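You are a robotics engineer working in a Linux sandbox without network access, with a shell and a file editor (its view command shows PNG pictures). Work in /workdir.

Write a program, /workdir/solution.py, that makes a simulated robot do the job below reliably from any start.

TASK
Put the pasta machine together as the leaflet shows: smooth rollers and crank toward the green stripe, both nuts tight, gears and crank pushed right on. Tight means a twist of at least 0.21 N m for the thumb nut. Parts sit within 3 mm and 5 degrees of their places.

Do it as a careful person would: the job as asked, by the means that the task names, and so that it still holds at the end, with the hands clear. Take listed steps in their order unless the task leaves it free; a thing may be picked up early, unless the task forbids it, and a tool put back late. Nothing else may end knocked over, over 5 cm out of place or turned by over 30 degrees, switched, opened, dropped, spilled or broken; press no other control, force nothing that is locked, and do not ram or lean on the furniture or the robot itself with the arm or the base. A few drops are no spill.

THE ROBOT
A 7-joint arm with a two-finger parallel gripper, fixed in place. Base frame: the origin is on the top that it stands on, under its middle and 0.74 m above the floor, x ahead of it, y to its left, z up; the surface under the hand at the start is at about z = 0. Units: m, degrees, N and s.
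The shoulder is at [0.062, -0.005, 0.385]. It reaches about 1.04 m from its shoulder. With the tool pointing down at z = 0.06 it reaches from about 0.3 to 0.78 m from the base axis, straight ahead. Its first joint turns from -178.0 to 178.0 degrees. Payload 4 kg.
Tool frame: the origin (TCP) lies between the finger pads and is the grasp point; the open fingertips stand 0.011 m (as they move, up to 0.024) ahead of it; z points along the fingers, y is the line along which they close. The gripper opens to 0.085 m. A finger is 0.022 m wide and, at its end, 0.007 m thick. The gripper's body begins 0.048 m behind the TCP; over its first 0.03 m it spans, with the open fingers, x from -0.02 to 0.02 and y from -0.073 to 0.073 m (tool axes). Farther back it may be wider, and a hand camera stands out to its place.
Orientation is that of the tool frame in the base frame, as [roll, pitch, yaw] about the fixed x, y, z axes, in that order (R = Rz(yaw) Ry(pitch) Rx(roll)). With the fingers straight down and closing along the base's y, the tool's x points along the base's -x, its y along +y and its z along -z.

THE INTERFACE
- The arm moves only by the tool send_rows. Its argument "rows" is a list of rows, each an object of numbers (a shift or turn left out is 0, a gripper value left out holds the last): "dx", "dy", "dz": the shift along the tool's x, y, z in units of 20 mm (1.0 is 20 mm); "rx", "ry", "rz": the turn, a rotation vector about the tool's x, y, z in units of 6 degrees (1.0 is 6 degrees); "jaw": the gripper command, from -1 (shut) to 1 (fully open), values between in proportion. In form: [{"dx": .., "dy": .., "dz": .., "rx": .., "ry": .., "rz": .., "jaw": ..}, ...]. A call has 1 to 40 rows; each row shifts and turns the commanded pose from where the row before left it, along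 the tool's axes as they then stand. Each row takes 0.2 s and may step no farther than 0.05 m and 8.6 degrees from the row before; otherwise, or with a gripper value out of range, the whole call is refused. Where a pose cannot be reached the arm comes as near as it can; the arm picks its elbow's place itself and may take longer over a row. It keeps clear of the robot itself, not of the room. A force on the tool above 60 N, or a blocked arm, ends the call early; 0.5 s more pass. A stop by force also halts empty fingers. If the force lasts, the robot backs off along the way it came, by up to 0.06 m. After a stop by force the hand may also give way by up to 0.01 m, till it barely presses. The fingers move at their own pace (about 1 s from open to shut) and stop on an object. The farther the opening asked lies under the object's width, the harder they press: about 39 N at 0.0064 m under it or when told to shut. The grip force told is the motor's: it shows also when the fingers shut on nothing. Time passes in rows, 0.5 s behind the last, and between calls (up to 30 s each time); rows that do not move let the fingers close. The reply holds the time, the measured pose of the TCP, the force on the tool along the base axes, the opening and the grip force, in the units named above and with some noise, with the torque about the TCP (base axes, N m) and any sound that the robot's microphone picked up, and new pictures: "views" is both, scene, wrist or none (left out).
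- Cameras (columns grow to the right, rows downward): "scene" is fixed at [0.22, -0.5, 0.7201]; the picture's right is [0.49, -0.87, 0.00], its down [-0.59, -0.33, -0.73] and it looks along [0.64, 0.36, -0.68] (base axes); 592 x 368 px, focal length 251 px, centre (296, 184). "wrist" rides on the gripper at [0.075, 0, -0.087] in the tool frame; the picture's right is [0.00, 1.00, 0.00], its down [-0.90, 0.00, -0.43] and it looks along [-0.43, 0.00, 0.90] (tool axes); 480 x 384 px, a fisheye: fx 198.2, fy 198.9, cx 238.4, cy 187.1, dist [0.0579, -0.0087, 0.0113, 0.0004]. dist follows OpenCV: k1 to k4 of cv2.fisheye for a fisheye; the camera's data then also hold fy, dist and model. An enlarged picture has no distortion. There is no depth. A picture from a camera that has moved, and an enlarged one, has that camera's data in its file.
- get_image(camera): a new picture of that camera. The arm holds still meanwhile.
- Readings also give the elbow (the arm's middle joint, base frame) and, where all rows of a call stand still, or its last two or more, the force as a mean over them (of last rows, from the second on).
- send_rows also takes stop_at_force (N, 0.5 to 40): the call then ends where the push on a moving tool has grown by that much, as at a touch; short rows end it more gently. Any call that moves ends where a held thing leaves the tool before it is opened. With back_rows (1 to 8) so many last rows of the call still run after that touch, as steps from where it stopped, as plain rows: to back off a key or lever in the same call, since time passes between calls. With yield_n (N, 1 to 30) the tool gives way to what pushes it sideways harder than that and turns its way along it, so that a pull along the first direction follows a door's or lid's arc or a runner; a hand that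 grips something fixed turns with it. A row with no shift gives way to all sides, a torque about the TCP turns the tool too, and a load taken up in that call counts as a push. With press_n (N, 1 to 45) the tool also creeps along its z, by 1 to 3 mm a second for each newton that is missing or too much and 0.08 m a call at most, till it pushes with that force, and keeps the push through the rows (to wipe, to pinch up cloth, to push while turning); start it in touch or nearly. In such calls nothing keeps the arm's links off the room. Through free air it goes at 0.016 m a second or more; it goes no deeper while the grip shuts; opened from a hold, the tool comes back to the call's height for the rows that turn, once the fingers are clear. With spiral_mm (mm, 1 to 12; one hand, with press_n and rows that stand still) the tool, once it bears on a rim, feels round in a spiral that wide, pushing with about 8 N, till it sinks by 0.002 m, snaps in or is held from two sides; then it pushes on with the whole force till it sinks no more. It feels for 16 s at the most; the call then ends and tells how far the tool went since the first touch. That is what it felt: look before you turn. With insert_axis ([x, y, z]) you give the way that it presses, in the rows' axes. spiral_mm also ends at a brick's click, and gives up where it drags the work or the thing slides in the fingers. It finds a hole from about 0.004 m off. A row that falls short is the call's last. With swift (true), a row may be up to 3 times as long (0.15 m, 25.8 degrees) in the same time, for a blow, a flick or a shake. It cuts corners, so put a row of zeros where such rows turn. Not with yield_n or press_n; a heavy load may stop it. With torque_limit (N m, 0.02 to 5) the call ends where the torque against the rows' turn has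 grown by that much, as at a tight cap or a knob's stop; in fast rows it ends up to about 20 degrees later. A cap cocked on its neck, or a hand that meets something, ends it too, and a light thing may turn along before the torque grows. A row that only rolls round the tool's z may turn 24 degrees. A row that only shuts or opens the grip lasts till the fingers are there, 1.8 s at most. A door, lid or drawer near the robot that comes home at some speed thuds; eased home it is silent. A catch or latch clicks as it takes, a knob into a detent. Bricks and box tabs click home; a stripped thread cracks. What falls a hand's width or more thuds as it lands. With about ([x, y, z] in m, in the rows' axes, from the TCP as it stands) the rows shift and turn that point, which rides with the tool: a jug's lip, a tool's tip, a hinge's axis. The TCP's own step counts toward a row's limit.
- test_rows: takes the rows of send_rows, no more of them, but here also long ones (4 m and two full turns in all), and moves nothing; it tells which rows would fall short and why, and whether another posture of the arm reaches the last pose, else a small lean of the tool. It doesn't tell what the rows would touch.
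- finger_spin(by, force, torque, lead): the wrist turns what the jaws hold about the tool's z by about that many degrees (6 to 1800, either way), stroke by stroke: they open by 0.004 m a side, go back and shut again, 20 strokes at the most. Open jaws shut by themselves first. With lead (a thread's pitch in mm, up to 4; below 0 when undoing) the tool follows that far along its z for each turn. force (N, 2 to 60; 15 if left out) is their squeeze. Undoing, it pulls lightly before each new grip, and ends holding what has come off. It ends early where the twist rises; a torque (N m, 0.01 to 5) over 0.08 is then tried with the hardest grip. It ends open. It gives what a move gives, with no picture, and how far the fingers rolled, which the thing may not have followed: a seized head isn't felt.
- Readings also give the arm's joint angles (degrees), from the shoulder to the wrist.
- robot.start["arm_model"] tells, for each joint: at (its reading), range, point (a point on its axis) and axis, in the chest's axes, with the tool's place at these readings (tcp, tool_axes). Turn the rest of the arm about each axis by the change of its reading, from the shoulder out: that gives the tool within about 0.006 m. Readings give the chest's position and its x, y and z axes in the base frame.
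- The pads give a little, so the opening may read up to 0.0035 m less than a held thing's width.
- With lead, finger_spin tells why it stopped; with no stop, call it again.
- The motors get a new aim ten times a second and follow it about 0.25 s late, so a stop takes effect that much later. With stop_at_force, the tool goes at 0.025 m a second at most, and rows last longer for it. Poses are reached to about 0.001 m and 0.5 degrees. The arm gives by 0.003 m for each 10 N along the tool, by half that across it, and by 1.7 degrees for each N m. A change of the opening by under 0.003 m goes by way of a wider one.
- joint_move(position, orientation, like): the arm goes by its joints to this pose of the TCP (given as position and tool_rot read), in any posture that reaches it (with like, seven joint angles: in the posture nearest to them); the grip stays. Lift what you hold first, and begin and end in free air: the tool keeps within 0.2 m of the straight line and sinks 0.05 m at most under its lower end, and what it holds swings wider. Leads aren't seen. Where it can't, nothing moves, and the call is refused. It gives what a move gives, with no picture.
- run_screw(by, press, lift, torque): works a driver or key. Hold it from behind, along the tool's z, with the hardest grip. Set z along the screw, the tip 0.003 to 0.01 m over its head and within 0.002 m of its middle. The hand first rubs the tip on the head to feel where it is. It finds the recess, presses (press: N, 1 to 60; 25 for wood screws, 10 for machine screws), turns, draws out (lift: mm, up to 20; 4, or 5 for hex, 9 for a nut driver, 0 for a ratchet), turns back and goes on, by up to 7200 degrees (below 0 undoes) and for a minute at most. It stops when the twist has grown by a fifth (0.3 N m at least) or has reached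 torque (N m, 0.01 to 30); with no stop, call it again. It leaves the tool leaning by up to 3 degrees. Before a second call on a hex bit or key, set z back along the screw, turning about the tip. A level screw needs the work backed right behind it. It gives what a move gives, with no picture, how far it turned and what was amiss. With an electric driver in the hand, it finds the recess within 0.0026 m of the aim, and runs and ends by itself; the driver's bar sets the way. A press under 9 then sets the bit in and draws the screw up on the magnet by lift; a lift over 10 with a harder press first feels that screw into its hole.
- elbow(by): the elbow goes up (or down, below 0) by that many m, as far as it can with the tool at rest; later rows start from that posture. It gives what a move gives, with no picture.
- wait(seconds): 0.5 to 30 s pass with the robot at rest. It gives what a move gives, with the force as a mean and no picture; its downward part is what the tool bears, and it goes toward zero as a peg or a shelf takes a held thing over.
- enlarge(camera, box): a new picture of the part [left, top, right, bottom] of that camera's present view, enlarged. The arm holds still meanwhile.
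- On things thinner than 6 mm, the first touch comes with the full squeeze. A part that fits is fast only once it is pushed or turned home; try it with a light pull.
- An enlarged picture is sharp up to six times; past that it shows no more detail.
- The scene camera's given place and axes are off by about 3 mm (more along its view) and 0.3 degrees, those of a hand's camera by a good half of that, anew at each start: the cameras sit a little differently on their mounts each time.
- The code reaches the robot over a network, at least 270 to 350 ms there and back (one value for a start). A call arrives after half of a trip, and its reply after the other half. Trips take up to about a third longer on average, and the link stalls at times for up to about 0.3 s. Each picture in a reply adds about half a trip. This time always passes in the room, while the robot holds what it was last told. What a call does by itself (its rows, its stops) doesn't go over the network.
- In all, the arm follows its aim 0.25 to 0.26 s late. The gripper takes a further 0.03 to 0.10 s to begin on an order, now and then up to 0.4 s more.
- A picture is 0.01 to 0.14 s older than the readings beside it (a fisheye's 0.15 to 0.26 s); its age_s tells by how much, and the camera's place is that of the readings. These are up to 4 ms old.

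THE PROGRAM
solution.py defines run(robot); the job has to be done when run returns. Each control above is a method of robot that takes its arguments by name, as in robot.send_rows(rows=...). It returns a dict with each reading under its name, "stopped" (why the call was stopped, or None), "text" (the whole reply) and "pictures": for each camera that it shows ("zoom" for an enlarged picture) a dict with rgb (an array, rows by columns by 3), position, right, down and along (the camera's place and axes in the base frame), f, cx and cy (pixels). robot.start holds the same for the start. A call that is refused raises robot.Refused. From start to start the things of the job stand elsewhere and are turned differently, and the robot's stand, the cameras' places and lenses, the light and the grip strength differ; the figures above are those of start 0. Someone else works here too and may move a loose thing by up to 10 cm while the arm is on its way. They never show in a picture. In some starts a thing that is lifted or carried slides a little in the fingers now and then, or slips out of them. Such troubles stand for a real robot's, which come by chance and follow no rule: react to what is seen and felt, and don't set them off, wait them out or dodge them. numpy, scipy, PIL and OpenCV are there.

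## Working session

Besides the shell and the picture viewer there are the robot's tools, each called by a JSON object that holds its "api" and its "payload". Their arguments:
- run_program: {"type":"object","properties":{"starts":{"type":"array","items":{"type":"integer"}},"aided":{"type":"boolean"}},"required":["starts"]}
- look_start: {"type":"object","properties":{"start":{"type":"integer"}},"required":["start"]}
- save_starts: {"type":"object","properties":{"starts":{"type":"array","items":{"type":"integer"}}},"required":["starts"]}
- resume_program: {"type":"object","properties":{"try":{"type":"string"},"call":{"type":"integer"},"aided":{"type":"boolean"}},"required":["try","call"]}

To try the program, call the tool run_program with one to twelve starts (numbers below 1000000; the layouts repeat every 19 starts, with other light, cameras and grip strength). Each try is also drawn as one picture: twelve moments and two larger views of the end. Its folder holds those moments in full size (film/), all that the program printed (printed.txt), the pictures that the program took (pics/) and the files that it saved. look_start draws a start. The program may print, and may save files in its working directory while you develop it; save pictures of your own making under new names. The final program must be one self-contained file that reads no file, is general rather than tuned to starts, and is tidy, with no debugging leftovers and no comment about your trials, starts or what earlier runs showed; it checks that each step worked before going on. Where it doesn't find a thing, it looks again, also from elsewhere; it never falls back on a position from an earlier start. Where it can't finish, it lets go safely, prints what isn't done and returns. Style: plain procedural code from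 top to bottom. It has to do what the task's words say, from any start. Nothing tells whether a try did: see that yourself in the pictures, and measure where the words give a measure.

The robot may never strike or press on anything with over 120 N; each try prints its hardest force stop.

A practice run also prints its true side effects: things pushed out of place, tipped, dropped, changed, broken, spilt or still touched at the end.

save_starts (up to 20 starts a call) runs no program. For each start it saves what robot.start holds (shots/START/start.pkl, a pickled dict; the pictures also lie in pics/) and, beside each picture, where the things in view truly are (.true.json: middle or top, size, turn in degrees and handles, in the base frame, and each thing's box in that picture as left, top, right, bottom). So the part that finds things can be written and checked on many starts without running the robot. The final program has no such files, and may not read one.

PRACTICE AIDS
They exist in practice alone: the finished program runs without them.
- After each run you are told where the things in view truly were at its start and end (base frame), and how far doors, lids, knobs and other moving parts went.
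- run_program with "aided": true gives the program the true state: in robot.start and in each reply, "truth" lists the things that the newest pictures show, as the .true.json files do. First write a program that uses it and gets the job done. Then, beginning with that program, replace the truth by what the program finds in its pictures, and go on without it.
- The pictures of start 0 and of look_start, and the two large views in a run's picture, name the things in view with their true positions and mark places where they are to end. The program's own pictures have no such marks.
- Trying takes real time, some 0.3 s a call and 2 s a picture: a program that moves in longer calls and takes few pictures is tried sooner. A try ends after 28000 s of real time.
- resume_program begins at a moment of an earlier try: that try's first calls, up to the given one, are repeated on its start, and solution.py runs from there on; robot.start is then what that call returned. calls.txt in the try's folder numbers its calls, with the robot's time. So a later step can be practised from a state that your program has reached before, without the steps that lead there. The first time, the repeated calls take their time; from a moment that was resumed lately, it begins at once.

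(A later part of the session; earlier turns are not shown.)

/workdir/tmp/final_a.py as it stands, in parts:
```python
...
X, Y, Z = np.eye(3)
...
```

View /workdir/runs/034_start215/film.png

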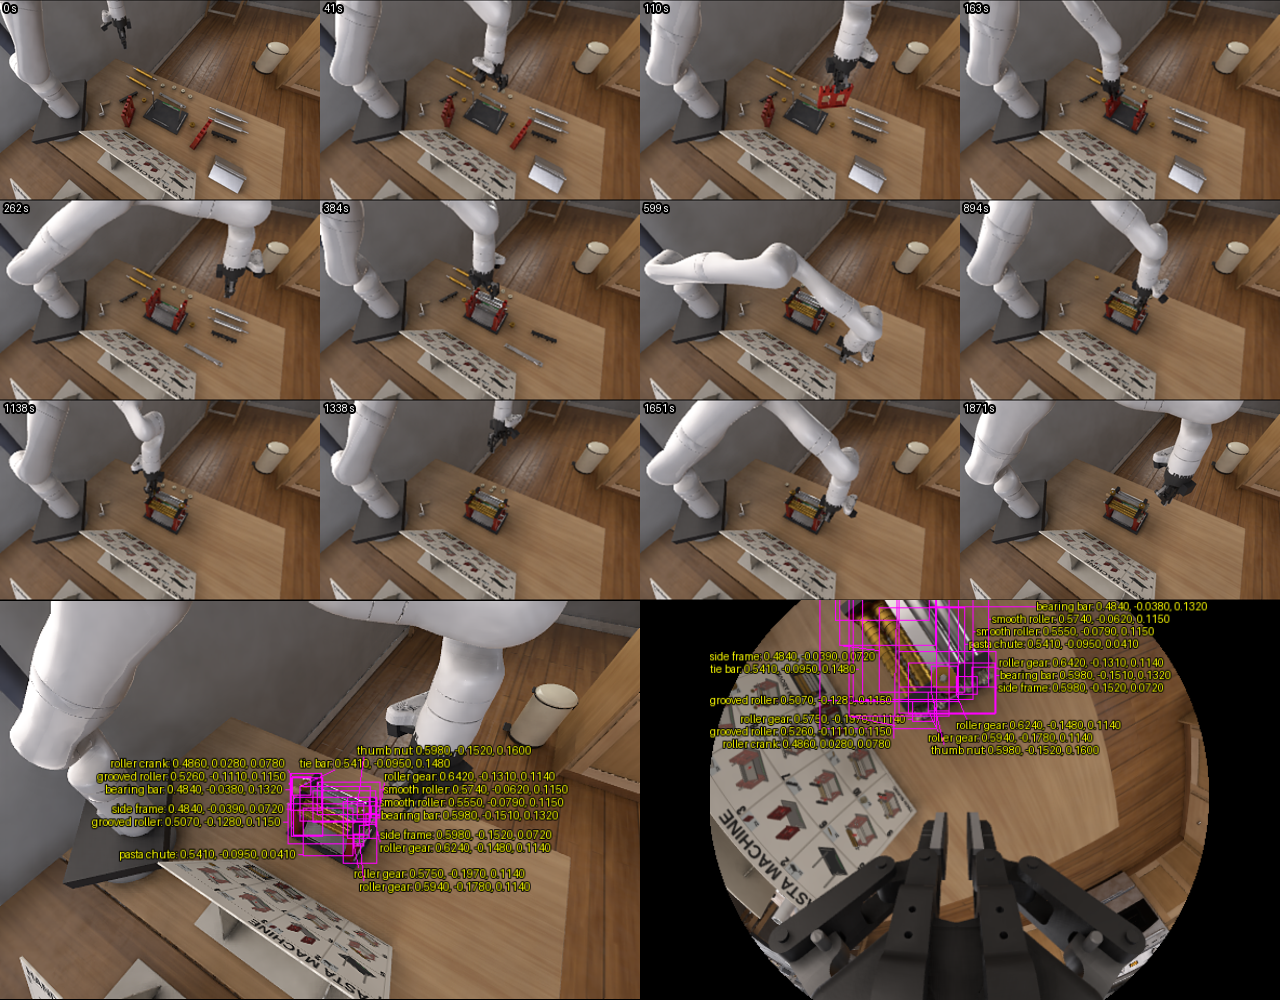

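```bash
cd /workdir && ls runs/034_start215/pics | head -5; ls runs/034_start215/pics | wc -l; python3 - <<'EOF'
import glob,re,cv2,numpy as np,os
ims=[]
for r in sorted(glob.glob('runs/034_*')):
    C=[(int(a),float(b),c) for a,b,c in re.findall(r'^(\d+) ([\d.]+) s (\w+)',open(r+'/calls.txt').read(),re.M)]
    # runs of pictures with only one or two moves between them
    E=[i for i,c in enumerate(C) if c[2]=='enlarge']; groups=[[E[0]]]
    for a,b in zip(E,E[1:]):
        if b-a<=3: groups[-1].append(b)
        else: groups.append([b])
    spins=[c[0] for c in C if c[2]=='finger_spin']
    print(r[-3:],'long looks',[(C[g[0]][0],int(C[g[0]][1]),len(g)) for g in groups if len(g)>=5],'spins',[len(x) for x in np.split(spins,np.nonzero(np.diff(spins)>1)[0]+1)])
    last=sorted(glob.glob(r+'/pics/*zoom*.png'))[-1]
    im=cv2.resize(cv2.imread(last),(400,400)); cv2.putText(im,r[-3:],(5,25),0,0.8,(0,255,0),2); ims.append(im)
cv2.imwrite('tmp/a.png',np.vstack([np.hstack(ims[i:i+4]) for i in range(0,12,4)]))
EOF
```

```text
000_scene.json
000_scene.png
000_wrist.json
000_wrist.png
003_wrist.json
334
212 long looks [(14, 31, 6), (31, 57, 10), (460, 1499, 5)] spins [3, 3]
213 long looks [(5, 7, 7), (31, 45, 10), (81, 164, 6), (466, 1434, 5)] spins [3, 3]
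214 long looks [(5, 8, 10), (30, 45, 10), (176, 435, 12), (536, 1647, 5)] spins [3, 3]
215 long looks [(5, 7, 7), (31, 45, 10), (148, 367, 13), (172, 408, 7), (321, 925, 12), (392, 1268, 12), (618, 1852, 5)] spins [3, 3]
216 long looks [(5, 7, 7), (31, 42, 10), (503, 1522, 5)] spins [3, 3]
217 long looks [(5, 8, 7), (31, 44, 10)] spins [3, 3]
218 long looks [(14, 32, 6), (31, 55, 10), (95, 205, 12), (270, 615, 9), (465, 1468, 12), (549, 1698, 5)] spins [3, 3]
219 long looks [(5, 7, 10), (30, 43, 10), (302, 1095, 11), (337, 1191, 12), (450, 1497, 5), (463, 1538, 5), (594, 1857, 5)] spins [4, 3]
224 long looks [(5, 7, 7), (31, 43, 9), (131, 268, 12), (306, 872, 12), (528, 1603, 5)] spins [4, 3]
227 long looks [(5, 8, 7), (31, 47, 10), (335, 1142, 12), (515, 1599, 5)] spins [3, 3]
228 long looks [(14, 29, 6), (31, 56, 10), (80, 176, 5), (138, 304, 12), (310, 892, 12), (524, 1568, 5)] spins [3, 3]
229 long looks [(5, 7, 10), (30, 44, 10), (499, 1528, 5)] spins [3, 3]
```

View /workdir/tmp/a.png

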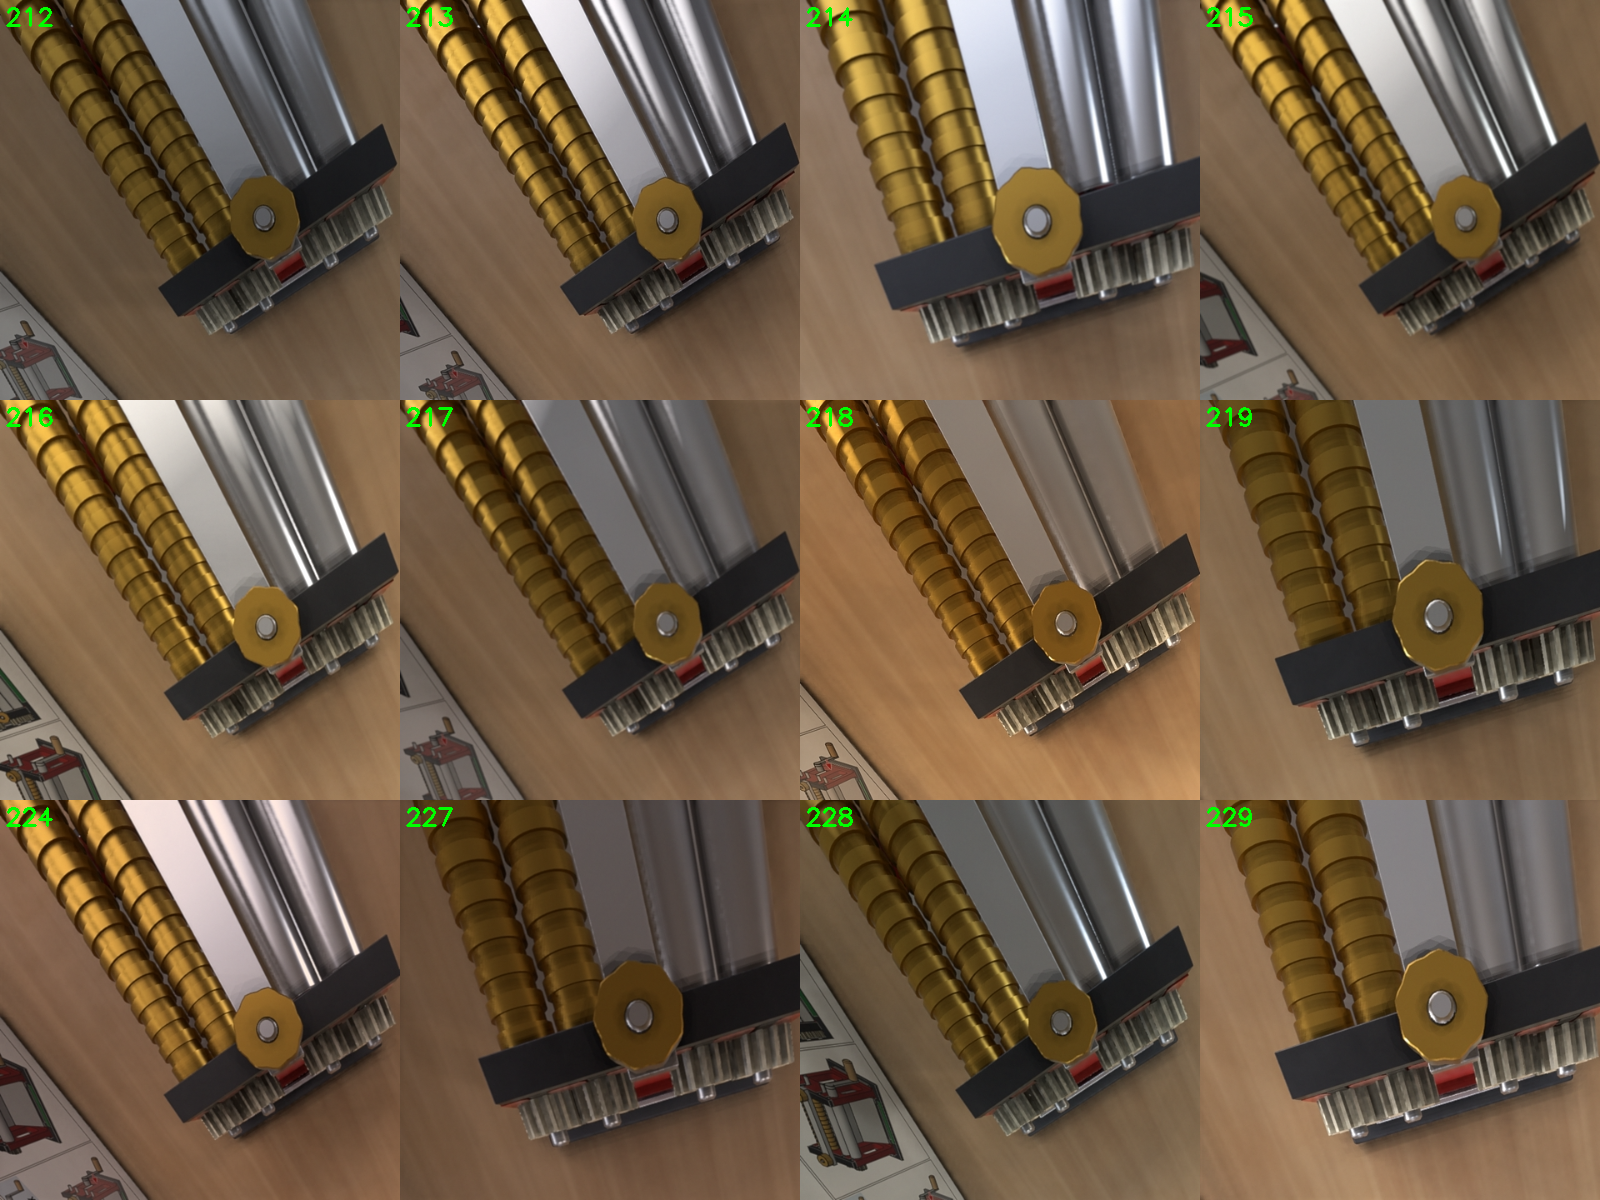

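```bash
cd /workdir && python3 - <<'EOF'
import glob,re,cv2,numpy as np,os
ims=[]
for r in sorted(glob.glob('runs/034_*')):
    f=sorted(glob.glob(r+'/pics/*zoom*.png'))[-5]
    im=cv2.resize(cv2.imread(f),(380,380)); cv2.putText(im,r[-3:],(5,25),0,0.8,(0,255,0),2); ims.append(im)
cv2.imwrite('tmp/a.png',np.vstack([np.hstack(ims[i:i+4]) for i in range(0,12,4)]))
EP={214:[176],215:[148,321,392],218:[95,270,465],219:[302,337],224:[131,306],227:[335],228:[138,310]}
rows=[]
for s,cs in EP.items():
    r='runs/034_start%d'%s; Z=sorted(glob.glob(r+'/pics/*zoom*.png')); N=[int(os.path.basename(z).split('_')[0]) for z in Z]
    calls=open(r+'/calls.txt').read().splitlines()
    for c in cs:
        k=min(range(len(N)),key=lambda i:abs(N[i]-c))
        print(s,c,' '.join(l.split()[1]+l.split()[3][0] for l in calls if l.split()[0].isdigit() and c-9<=int(l.split()[0])<=c+1))
        t=[cv2.resize(cv2.imread(Z[j]),(200,200)) for j in (k-2,k-1,k,k+7)]
        cv2.putText(t[0],'%d:%d'%(s,c),(3,18),0,0.6,(0,255,0),2); rows.append(np.hstack(t))
cv2.imwrite('tmp/b.png',np.vstack([np.hstack(rows[i:i+2]) for i in range(0,14,2)]))
EOF
```

```text
214 176 418.2s 419.7s 421.5s 424.1s 425.7s 427.2s 428.8s 433.0s 434.9s 435.3e 437.5s
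215 148 329.8s 337.9s 338.2e 340.1s 343.6s 362.4s 363.9s 365.1s 366.8s 367.2e 374.9s
215 321 911.7s 913.1s 914.8s 916.0s 917.5s 919.2s 920.8s 923.6s 925.3s 925.6e 928.3s
215 392 1252.7s 1254.4s 1256.6e 1259.3s 1260.7s 1262.2s 1263.9s 1266.3s 1268.1s 1268.5e 1271.2s
218 95 190.0s 191.1e 194.6s 196.0s 197.5s 199.1s 200.7e 202.7s 204.6s 205.0e 207.7s
218 270 596.7s 598.1s 599.9s 606.3s 607.9s 609.5s 611.1s 613.6s 615.5s 615.9e 618.6s
218 465 1453.0s 1453.3e 1457.4s 1458.9s 1460.6s 1462.2s 1463.8s 1466.7s 1468.5s 1468.9e 1471.5s
219 302 1076.1s 1078.3s 1085.0s 1086.4s 1088.0s 1089.7s 1091.1e 1093.5s 1095.6s 1095.9e 1098.5s
219 337 1171.4s 1173.0s 1176.3e 1178.8s 1180.2s 1181.8s 1183.4s 1189.5s 1191.1s 1191.4e 1194.0s
224 131 253.6s 255.0s 256.6s 259.3s 260.8s 262.2s 263.8s 266.3s 268.0s 268.3e 270.9s
224 306 857.9s 859.3s 861.0s 863.6s 865.0s 866.6s 868.3s 870.3s 872.1s 872.5e 875.1s
227 335 1123.5s 1125.2s 1127.3s 1130.8s 1132.4s 1134.0s 1135.7s 1140.3s 1142.2s 1142.6e 1145.3s
228 138 289.4s 290.9s 292.5s 294.9s 296.3s 297.8s 299.4s 301.9s 303.8s 304.1e 306.7s
228 310 878.1s 879.6s 881.2s 883.5s 885.0s 886.6s 888.3s 890.2s 891.9s 892.2e 894.8s
```

View /workdir/tmp/a.png

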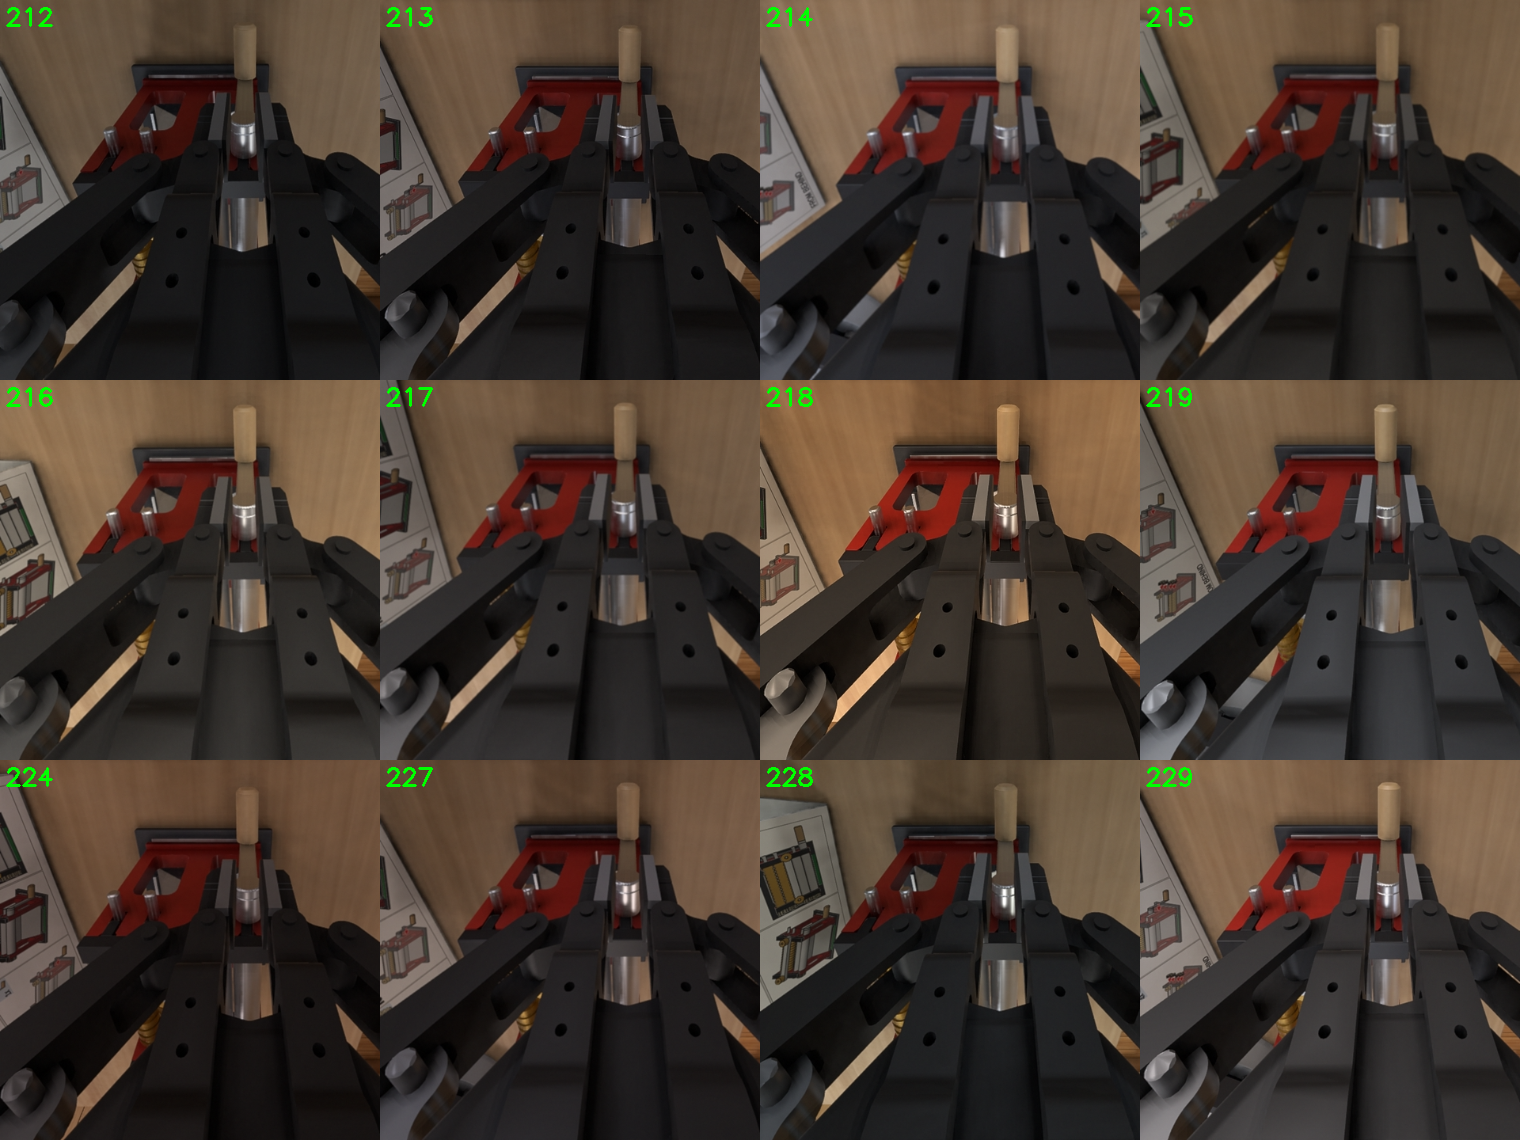

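View /workdir/tmp/b.png

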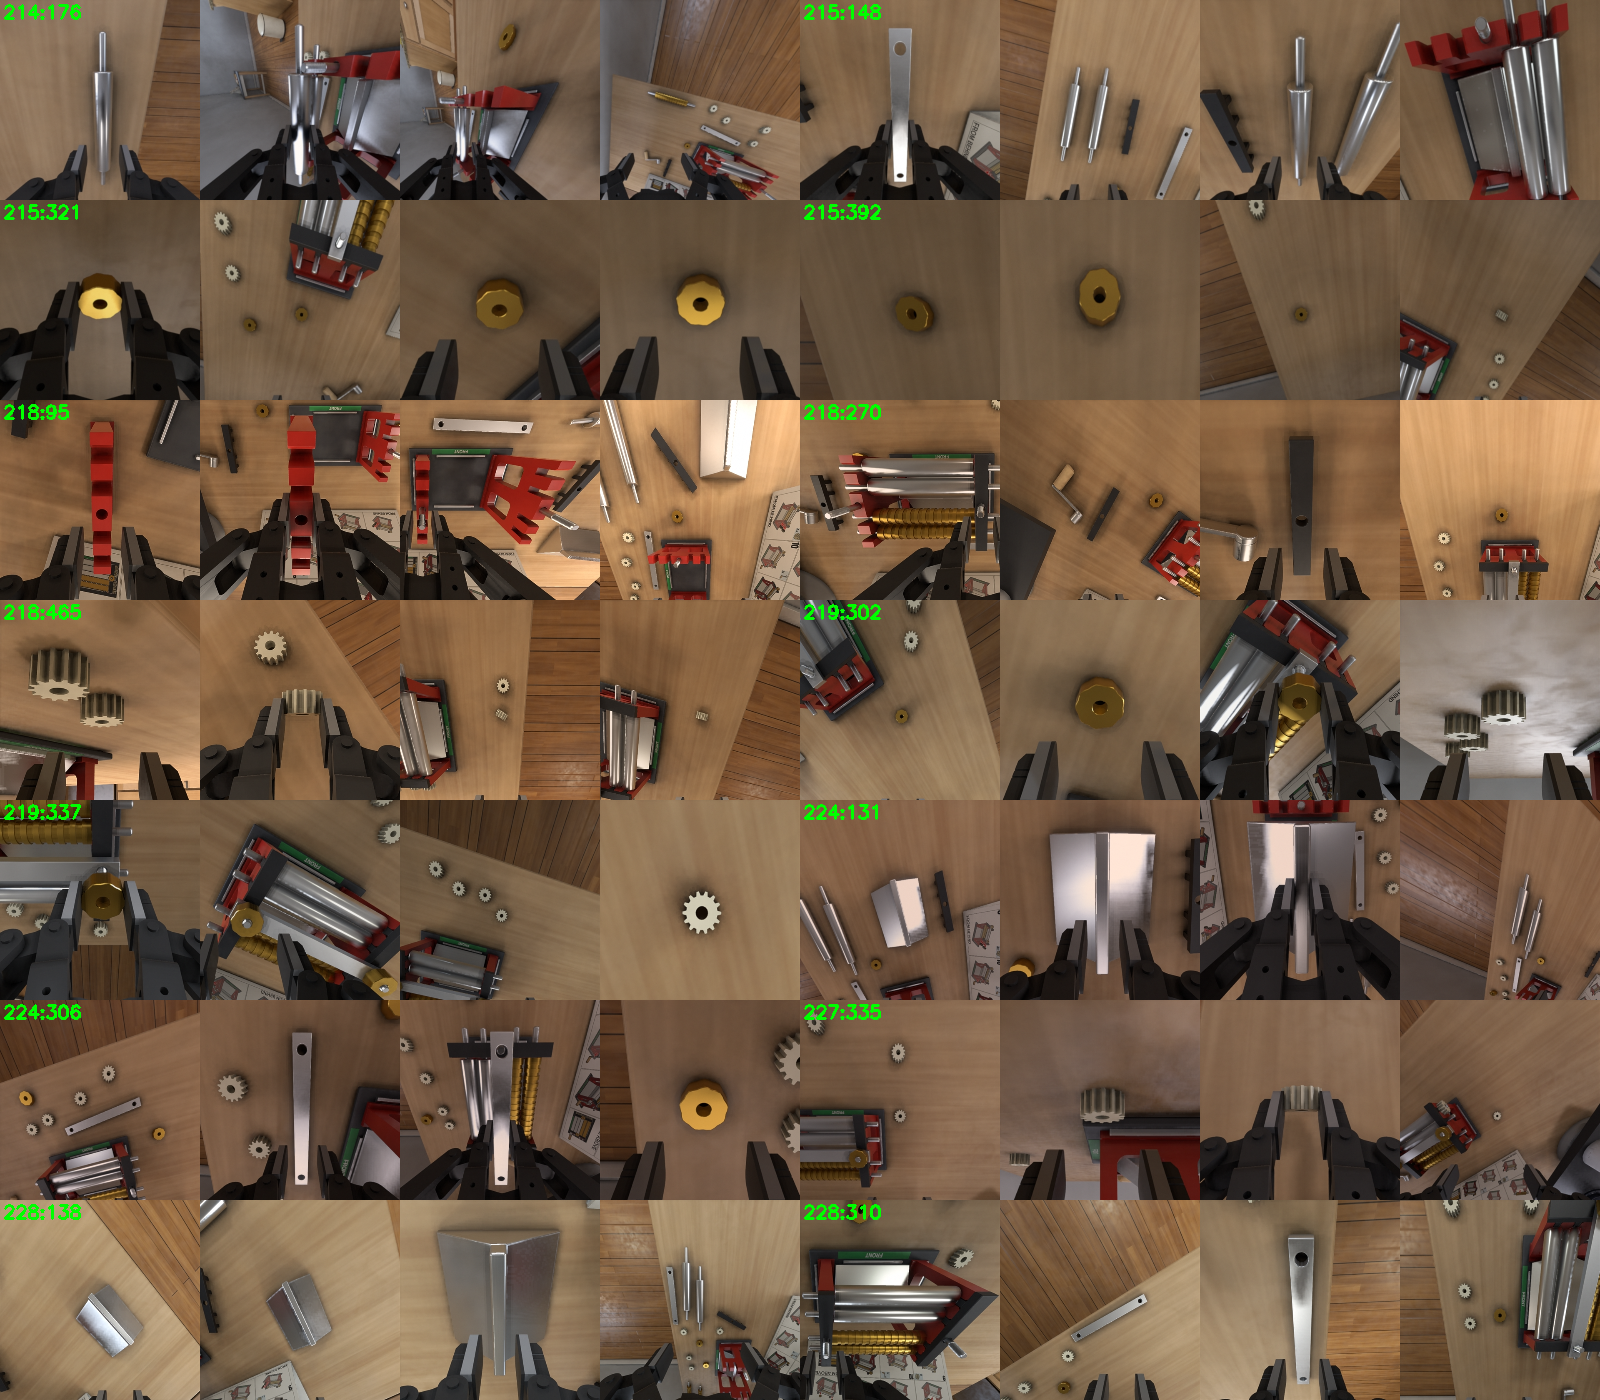

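```bash
cd /workdir && python3 - <<'EOF'
import glob,re,cv2,numpy as np,os
EP={214:[176],215:[148,321,392],218:[95,270,465],219:[302,337],224:[131,306],227:[335],228:[138,310]}
rows=[];nuts=[]
for r in sorted(glob.glob('runs/034_*')):
    s=int(r[-3:]); C=[(int(a),float(b),c) for a,b,c in re.findall(r'^(\d+) ([\d.]+) s (\w+)',open(r+'/calls.txt').read(),re.M)]
    E=[c[0] for c in C if c[2]=='enlarge']; Z=sorted(glob.glob(r+'/pics/*zoom*.png')); assert len(E)==len(Z),(len(E),len(Z))
    for c in EP.get(s,[]):
        k=E.index(c); t=[cv2.resize(cv2.imread(Z[j]),(200,200)) for j in (k-2,k-1,k,k+6)]
        cv2.putText(t[0],'%d:%d'%(s,c),(3,18),0,0.6,(0,255,0),2); rows.append(np.hstack(t))
    last=max(c[0] for c in C if c[2]=='finger_spin'); k=min(i for i,e in enumerate(E) if e>last)
    im=cv2.resize(cv2.imread(Z[k]),(266,266)); cv2.putText(im,str(s),(3,18),0,0.6,(0,255,0),2); nuts.append(im)
N=np.vstack([np.hstack(nuts[i:i+6]) for i in (0,6)])
cv2.imwrite('tmp/b.png',np.vstack([np.hstack(rows[i:i+2]) for i in range(0,14,2)]+[np.pad(N,((0,0),(0,4),(0,0)))]))
EOF
grep -nE "^\s*#|  # " solution.py | cut -c1-170
```

```text
14:# The robot, its last reading, the hand camera's correction and all that is known of the table.
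30:# ---------------------------------------------------------------- poses (4 x 4 matrices)
95:# ---------------------------------------------------------------- shapes of the parts (written in mm)
96:# A shape has edges to look for (lines, rings, the sides of rods), convex solids that hide them
97:# and boxes that the hand keeps clear of. A part lies on its z = 0.
328:# ---------------------------------------------------------------- the arm
412:# ---------------------------------------------------------------- moving among the things
416:# In the machine's axes: the table's top, and the room beside and behind it, which the hand stays out of.
584:# ---------------------------------------------------------------- pictures, and fitting shapes to their edges
809:# ---------------------------------------------------------------- finding the machine's base
968:# ---------------------------------------------------------------- finding the loose parts
969:# The pictures are spread out on a level plane and searched for each part's colour and outline.
974:# For each kind: the level to look at, its patches (colour, x range, y range or colour, radius), the yaws to try.
1256:# ---------------------------------------------------------------- finding a part that has fallen, however it lies
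1257:# Its colour in several views marks the cells of space that it may fill. Poses climb toward those cells,
1258:# and the best of them are fitted to the edges.
1261:LAST_SEARCH = 3900  # seconds after which no new search is begun
1265:# The turns that bring each side of a part up, leaving out those that look like another.
1540:# ---------------------------------------------------------------- choosing how to hold a part
1541:# A grasp is the tool's pose in the part's axes, with the width held and a cost.
1542:# It tilts about the line along which the fingers close, and leans across that line.
1646:# Where a part that lies anyhow can be held: width, closing line, the axis that it is round about (if any), region.
1844:# ---------------------------------------------------------------- taking, checking and letting go
1904:    # The last two moves only take up the play of the fingers and the camera.
2111:# ---------------------------------------------------------------- the leaflet's steps
2114:# The parts in the leaflet's order, with their places on the base (mm; x along the rollers, y away from the stripe).
2127:    # The crank sits loosely on its shaft and sags by its own weight.
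2406:# ---------------------------------------------------------------- the job
```

View /workdir/tmp/b.png

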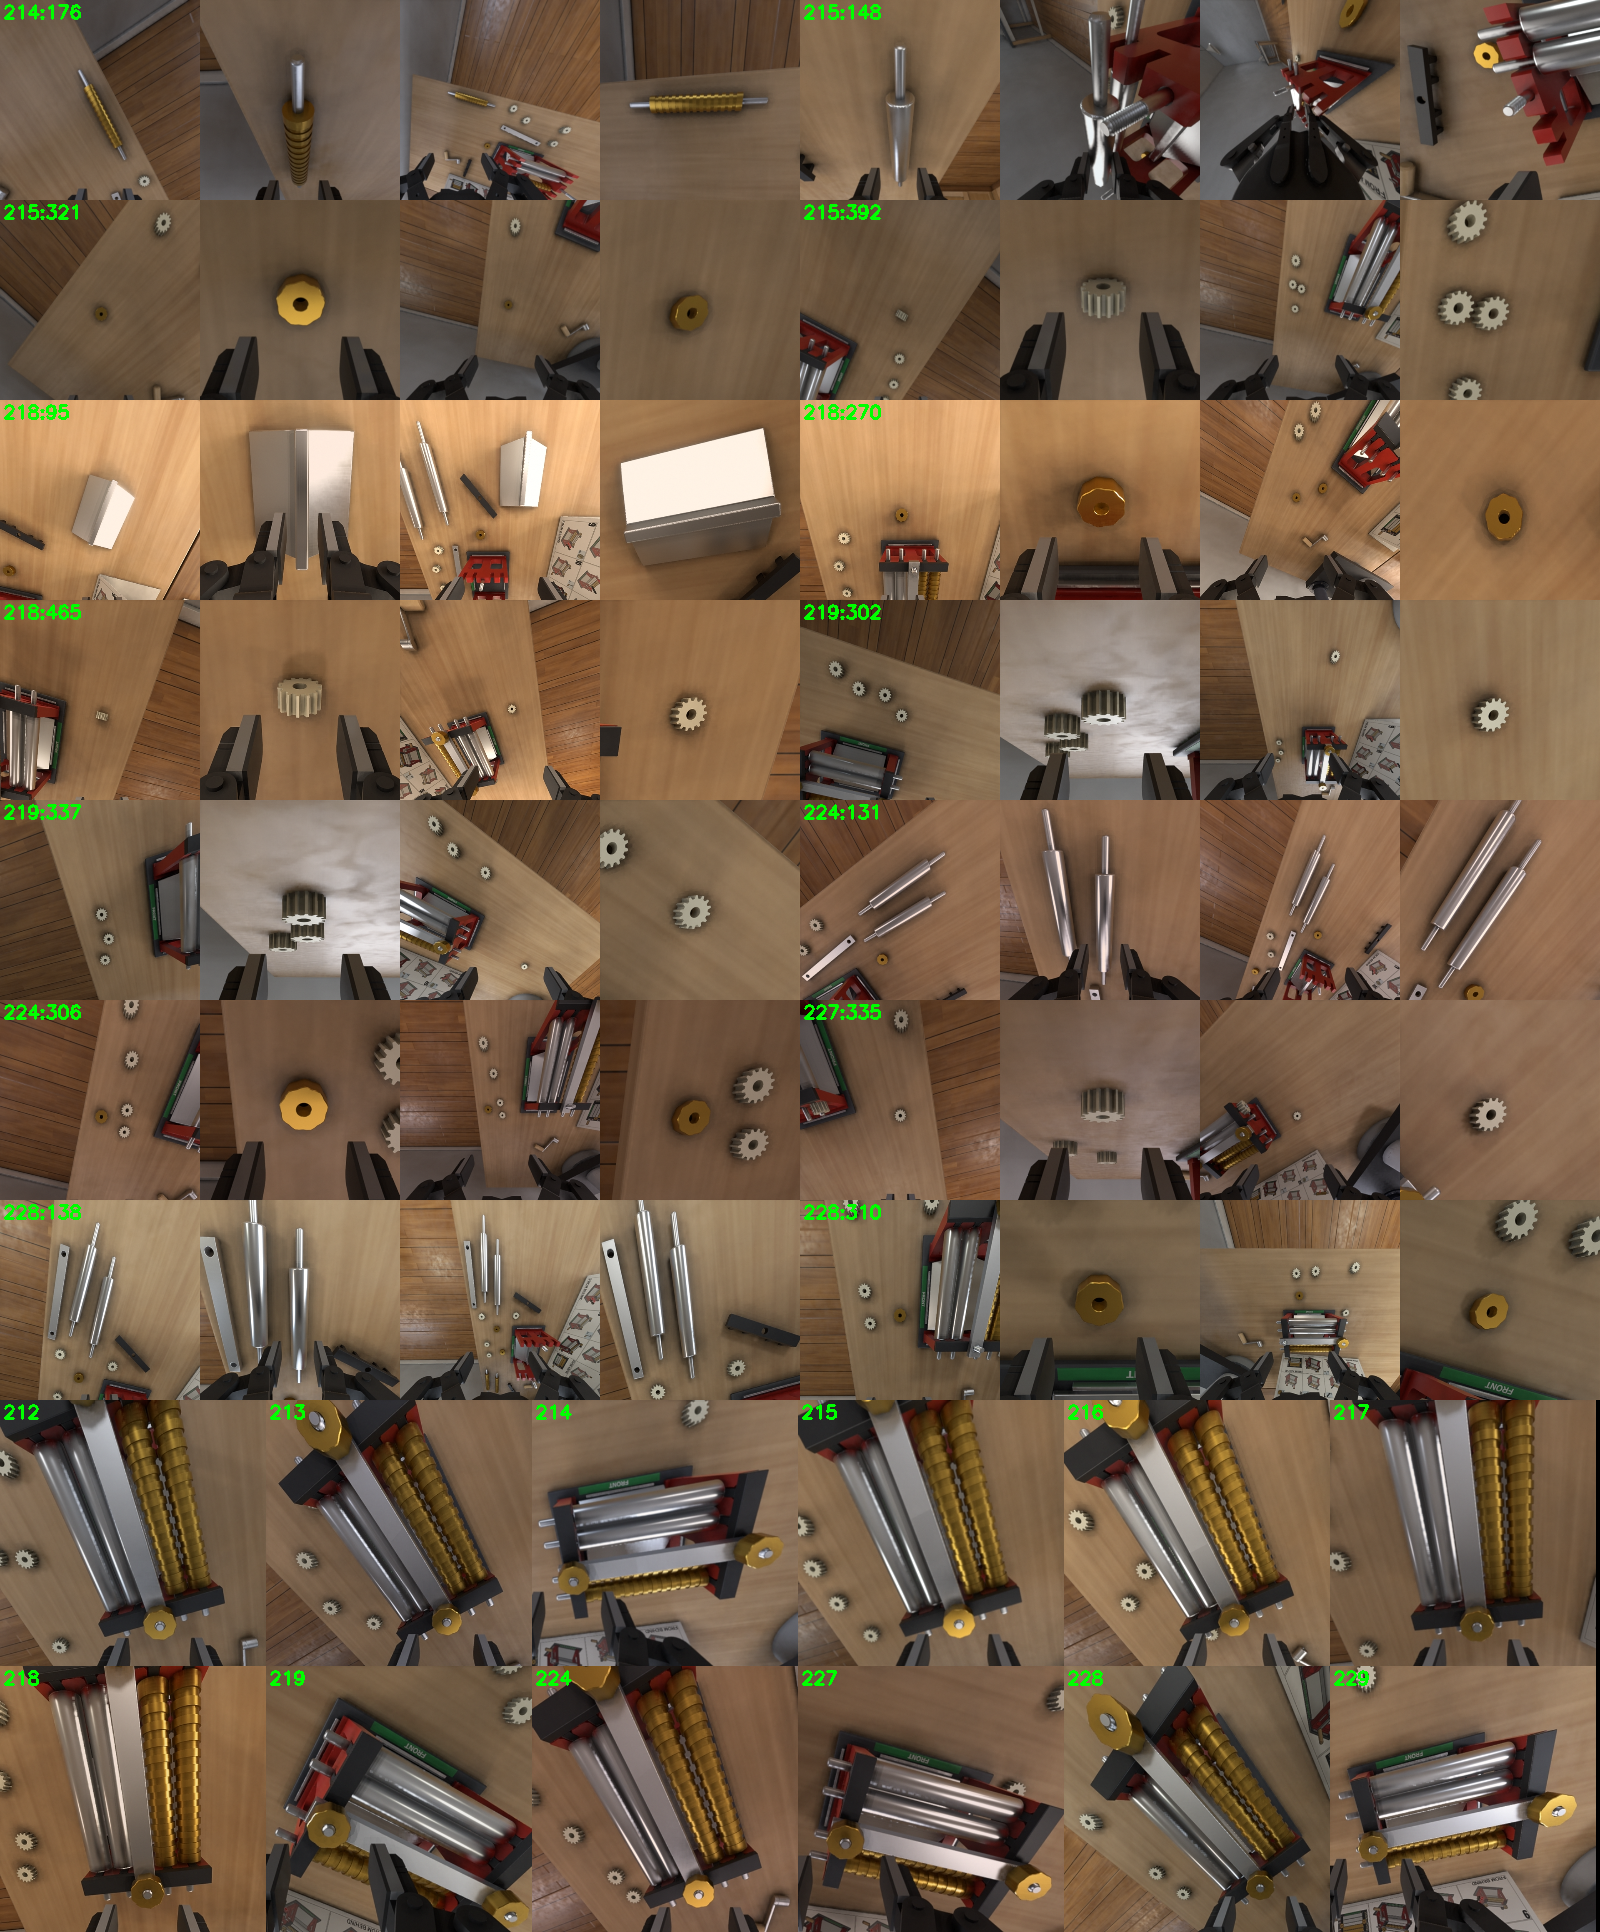

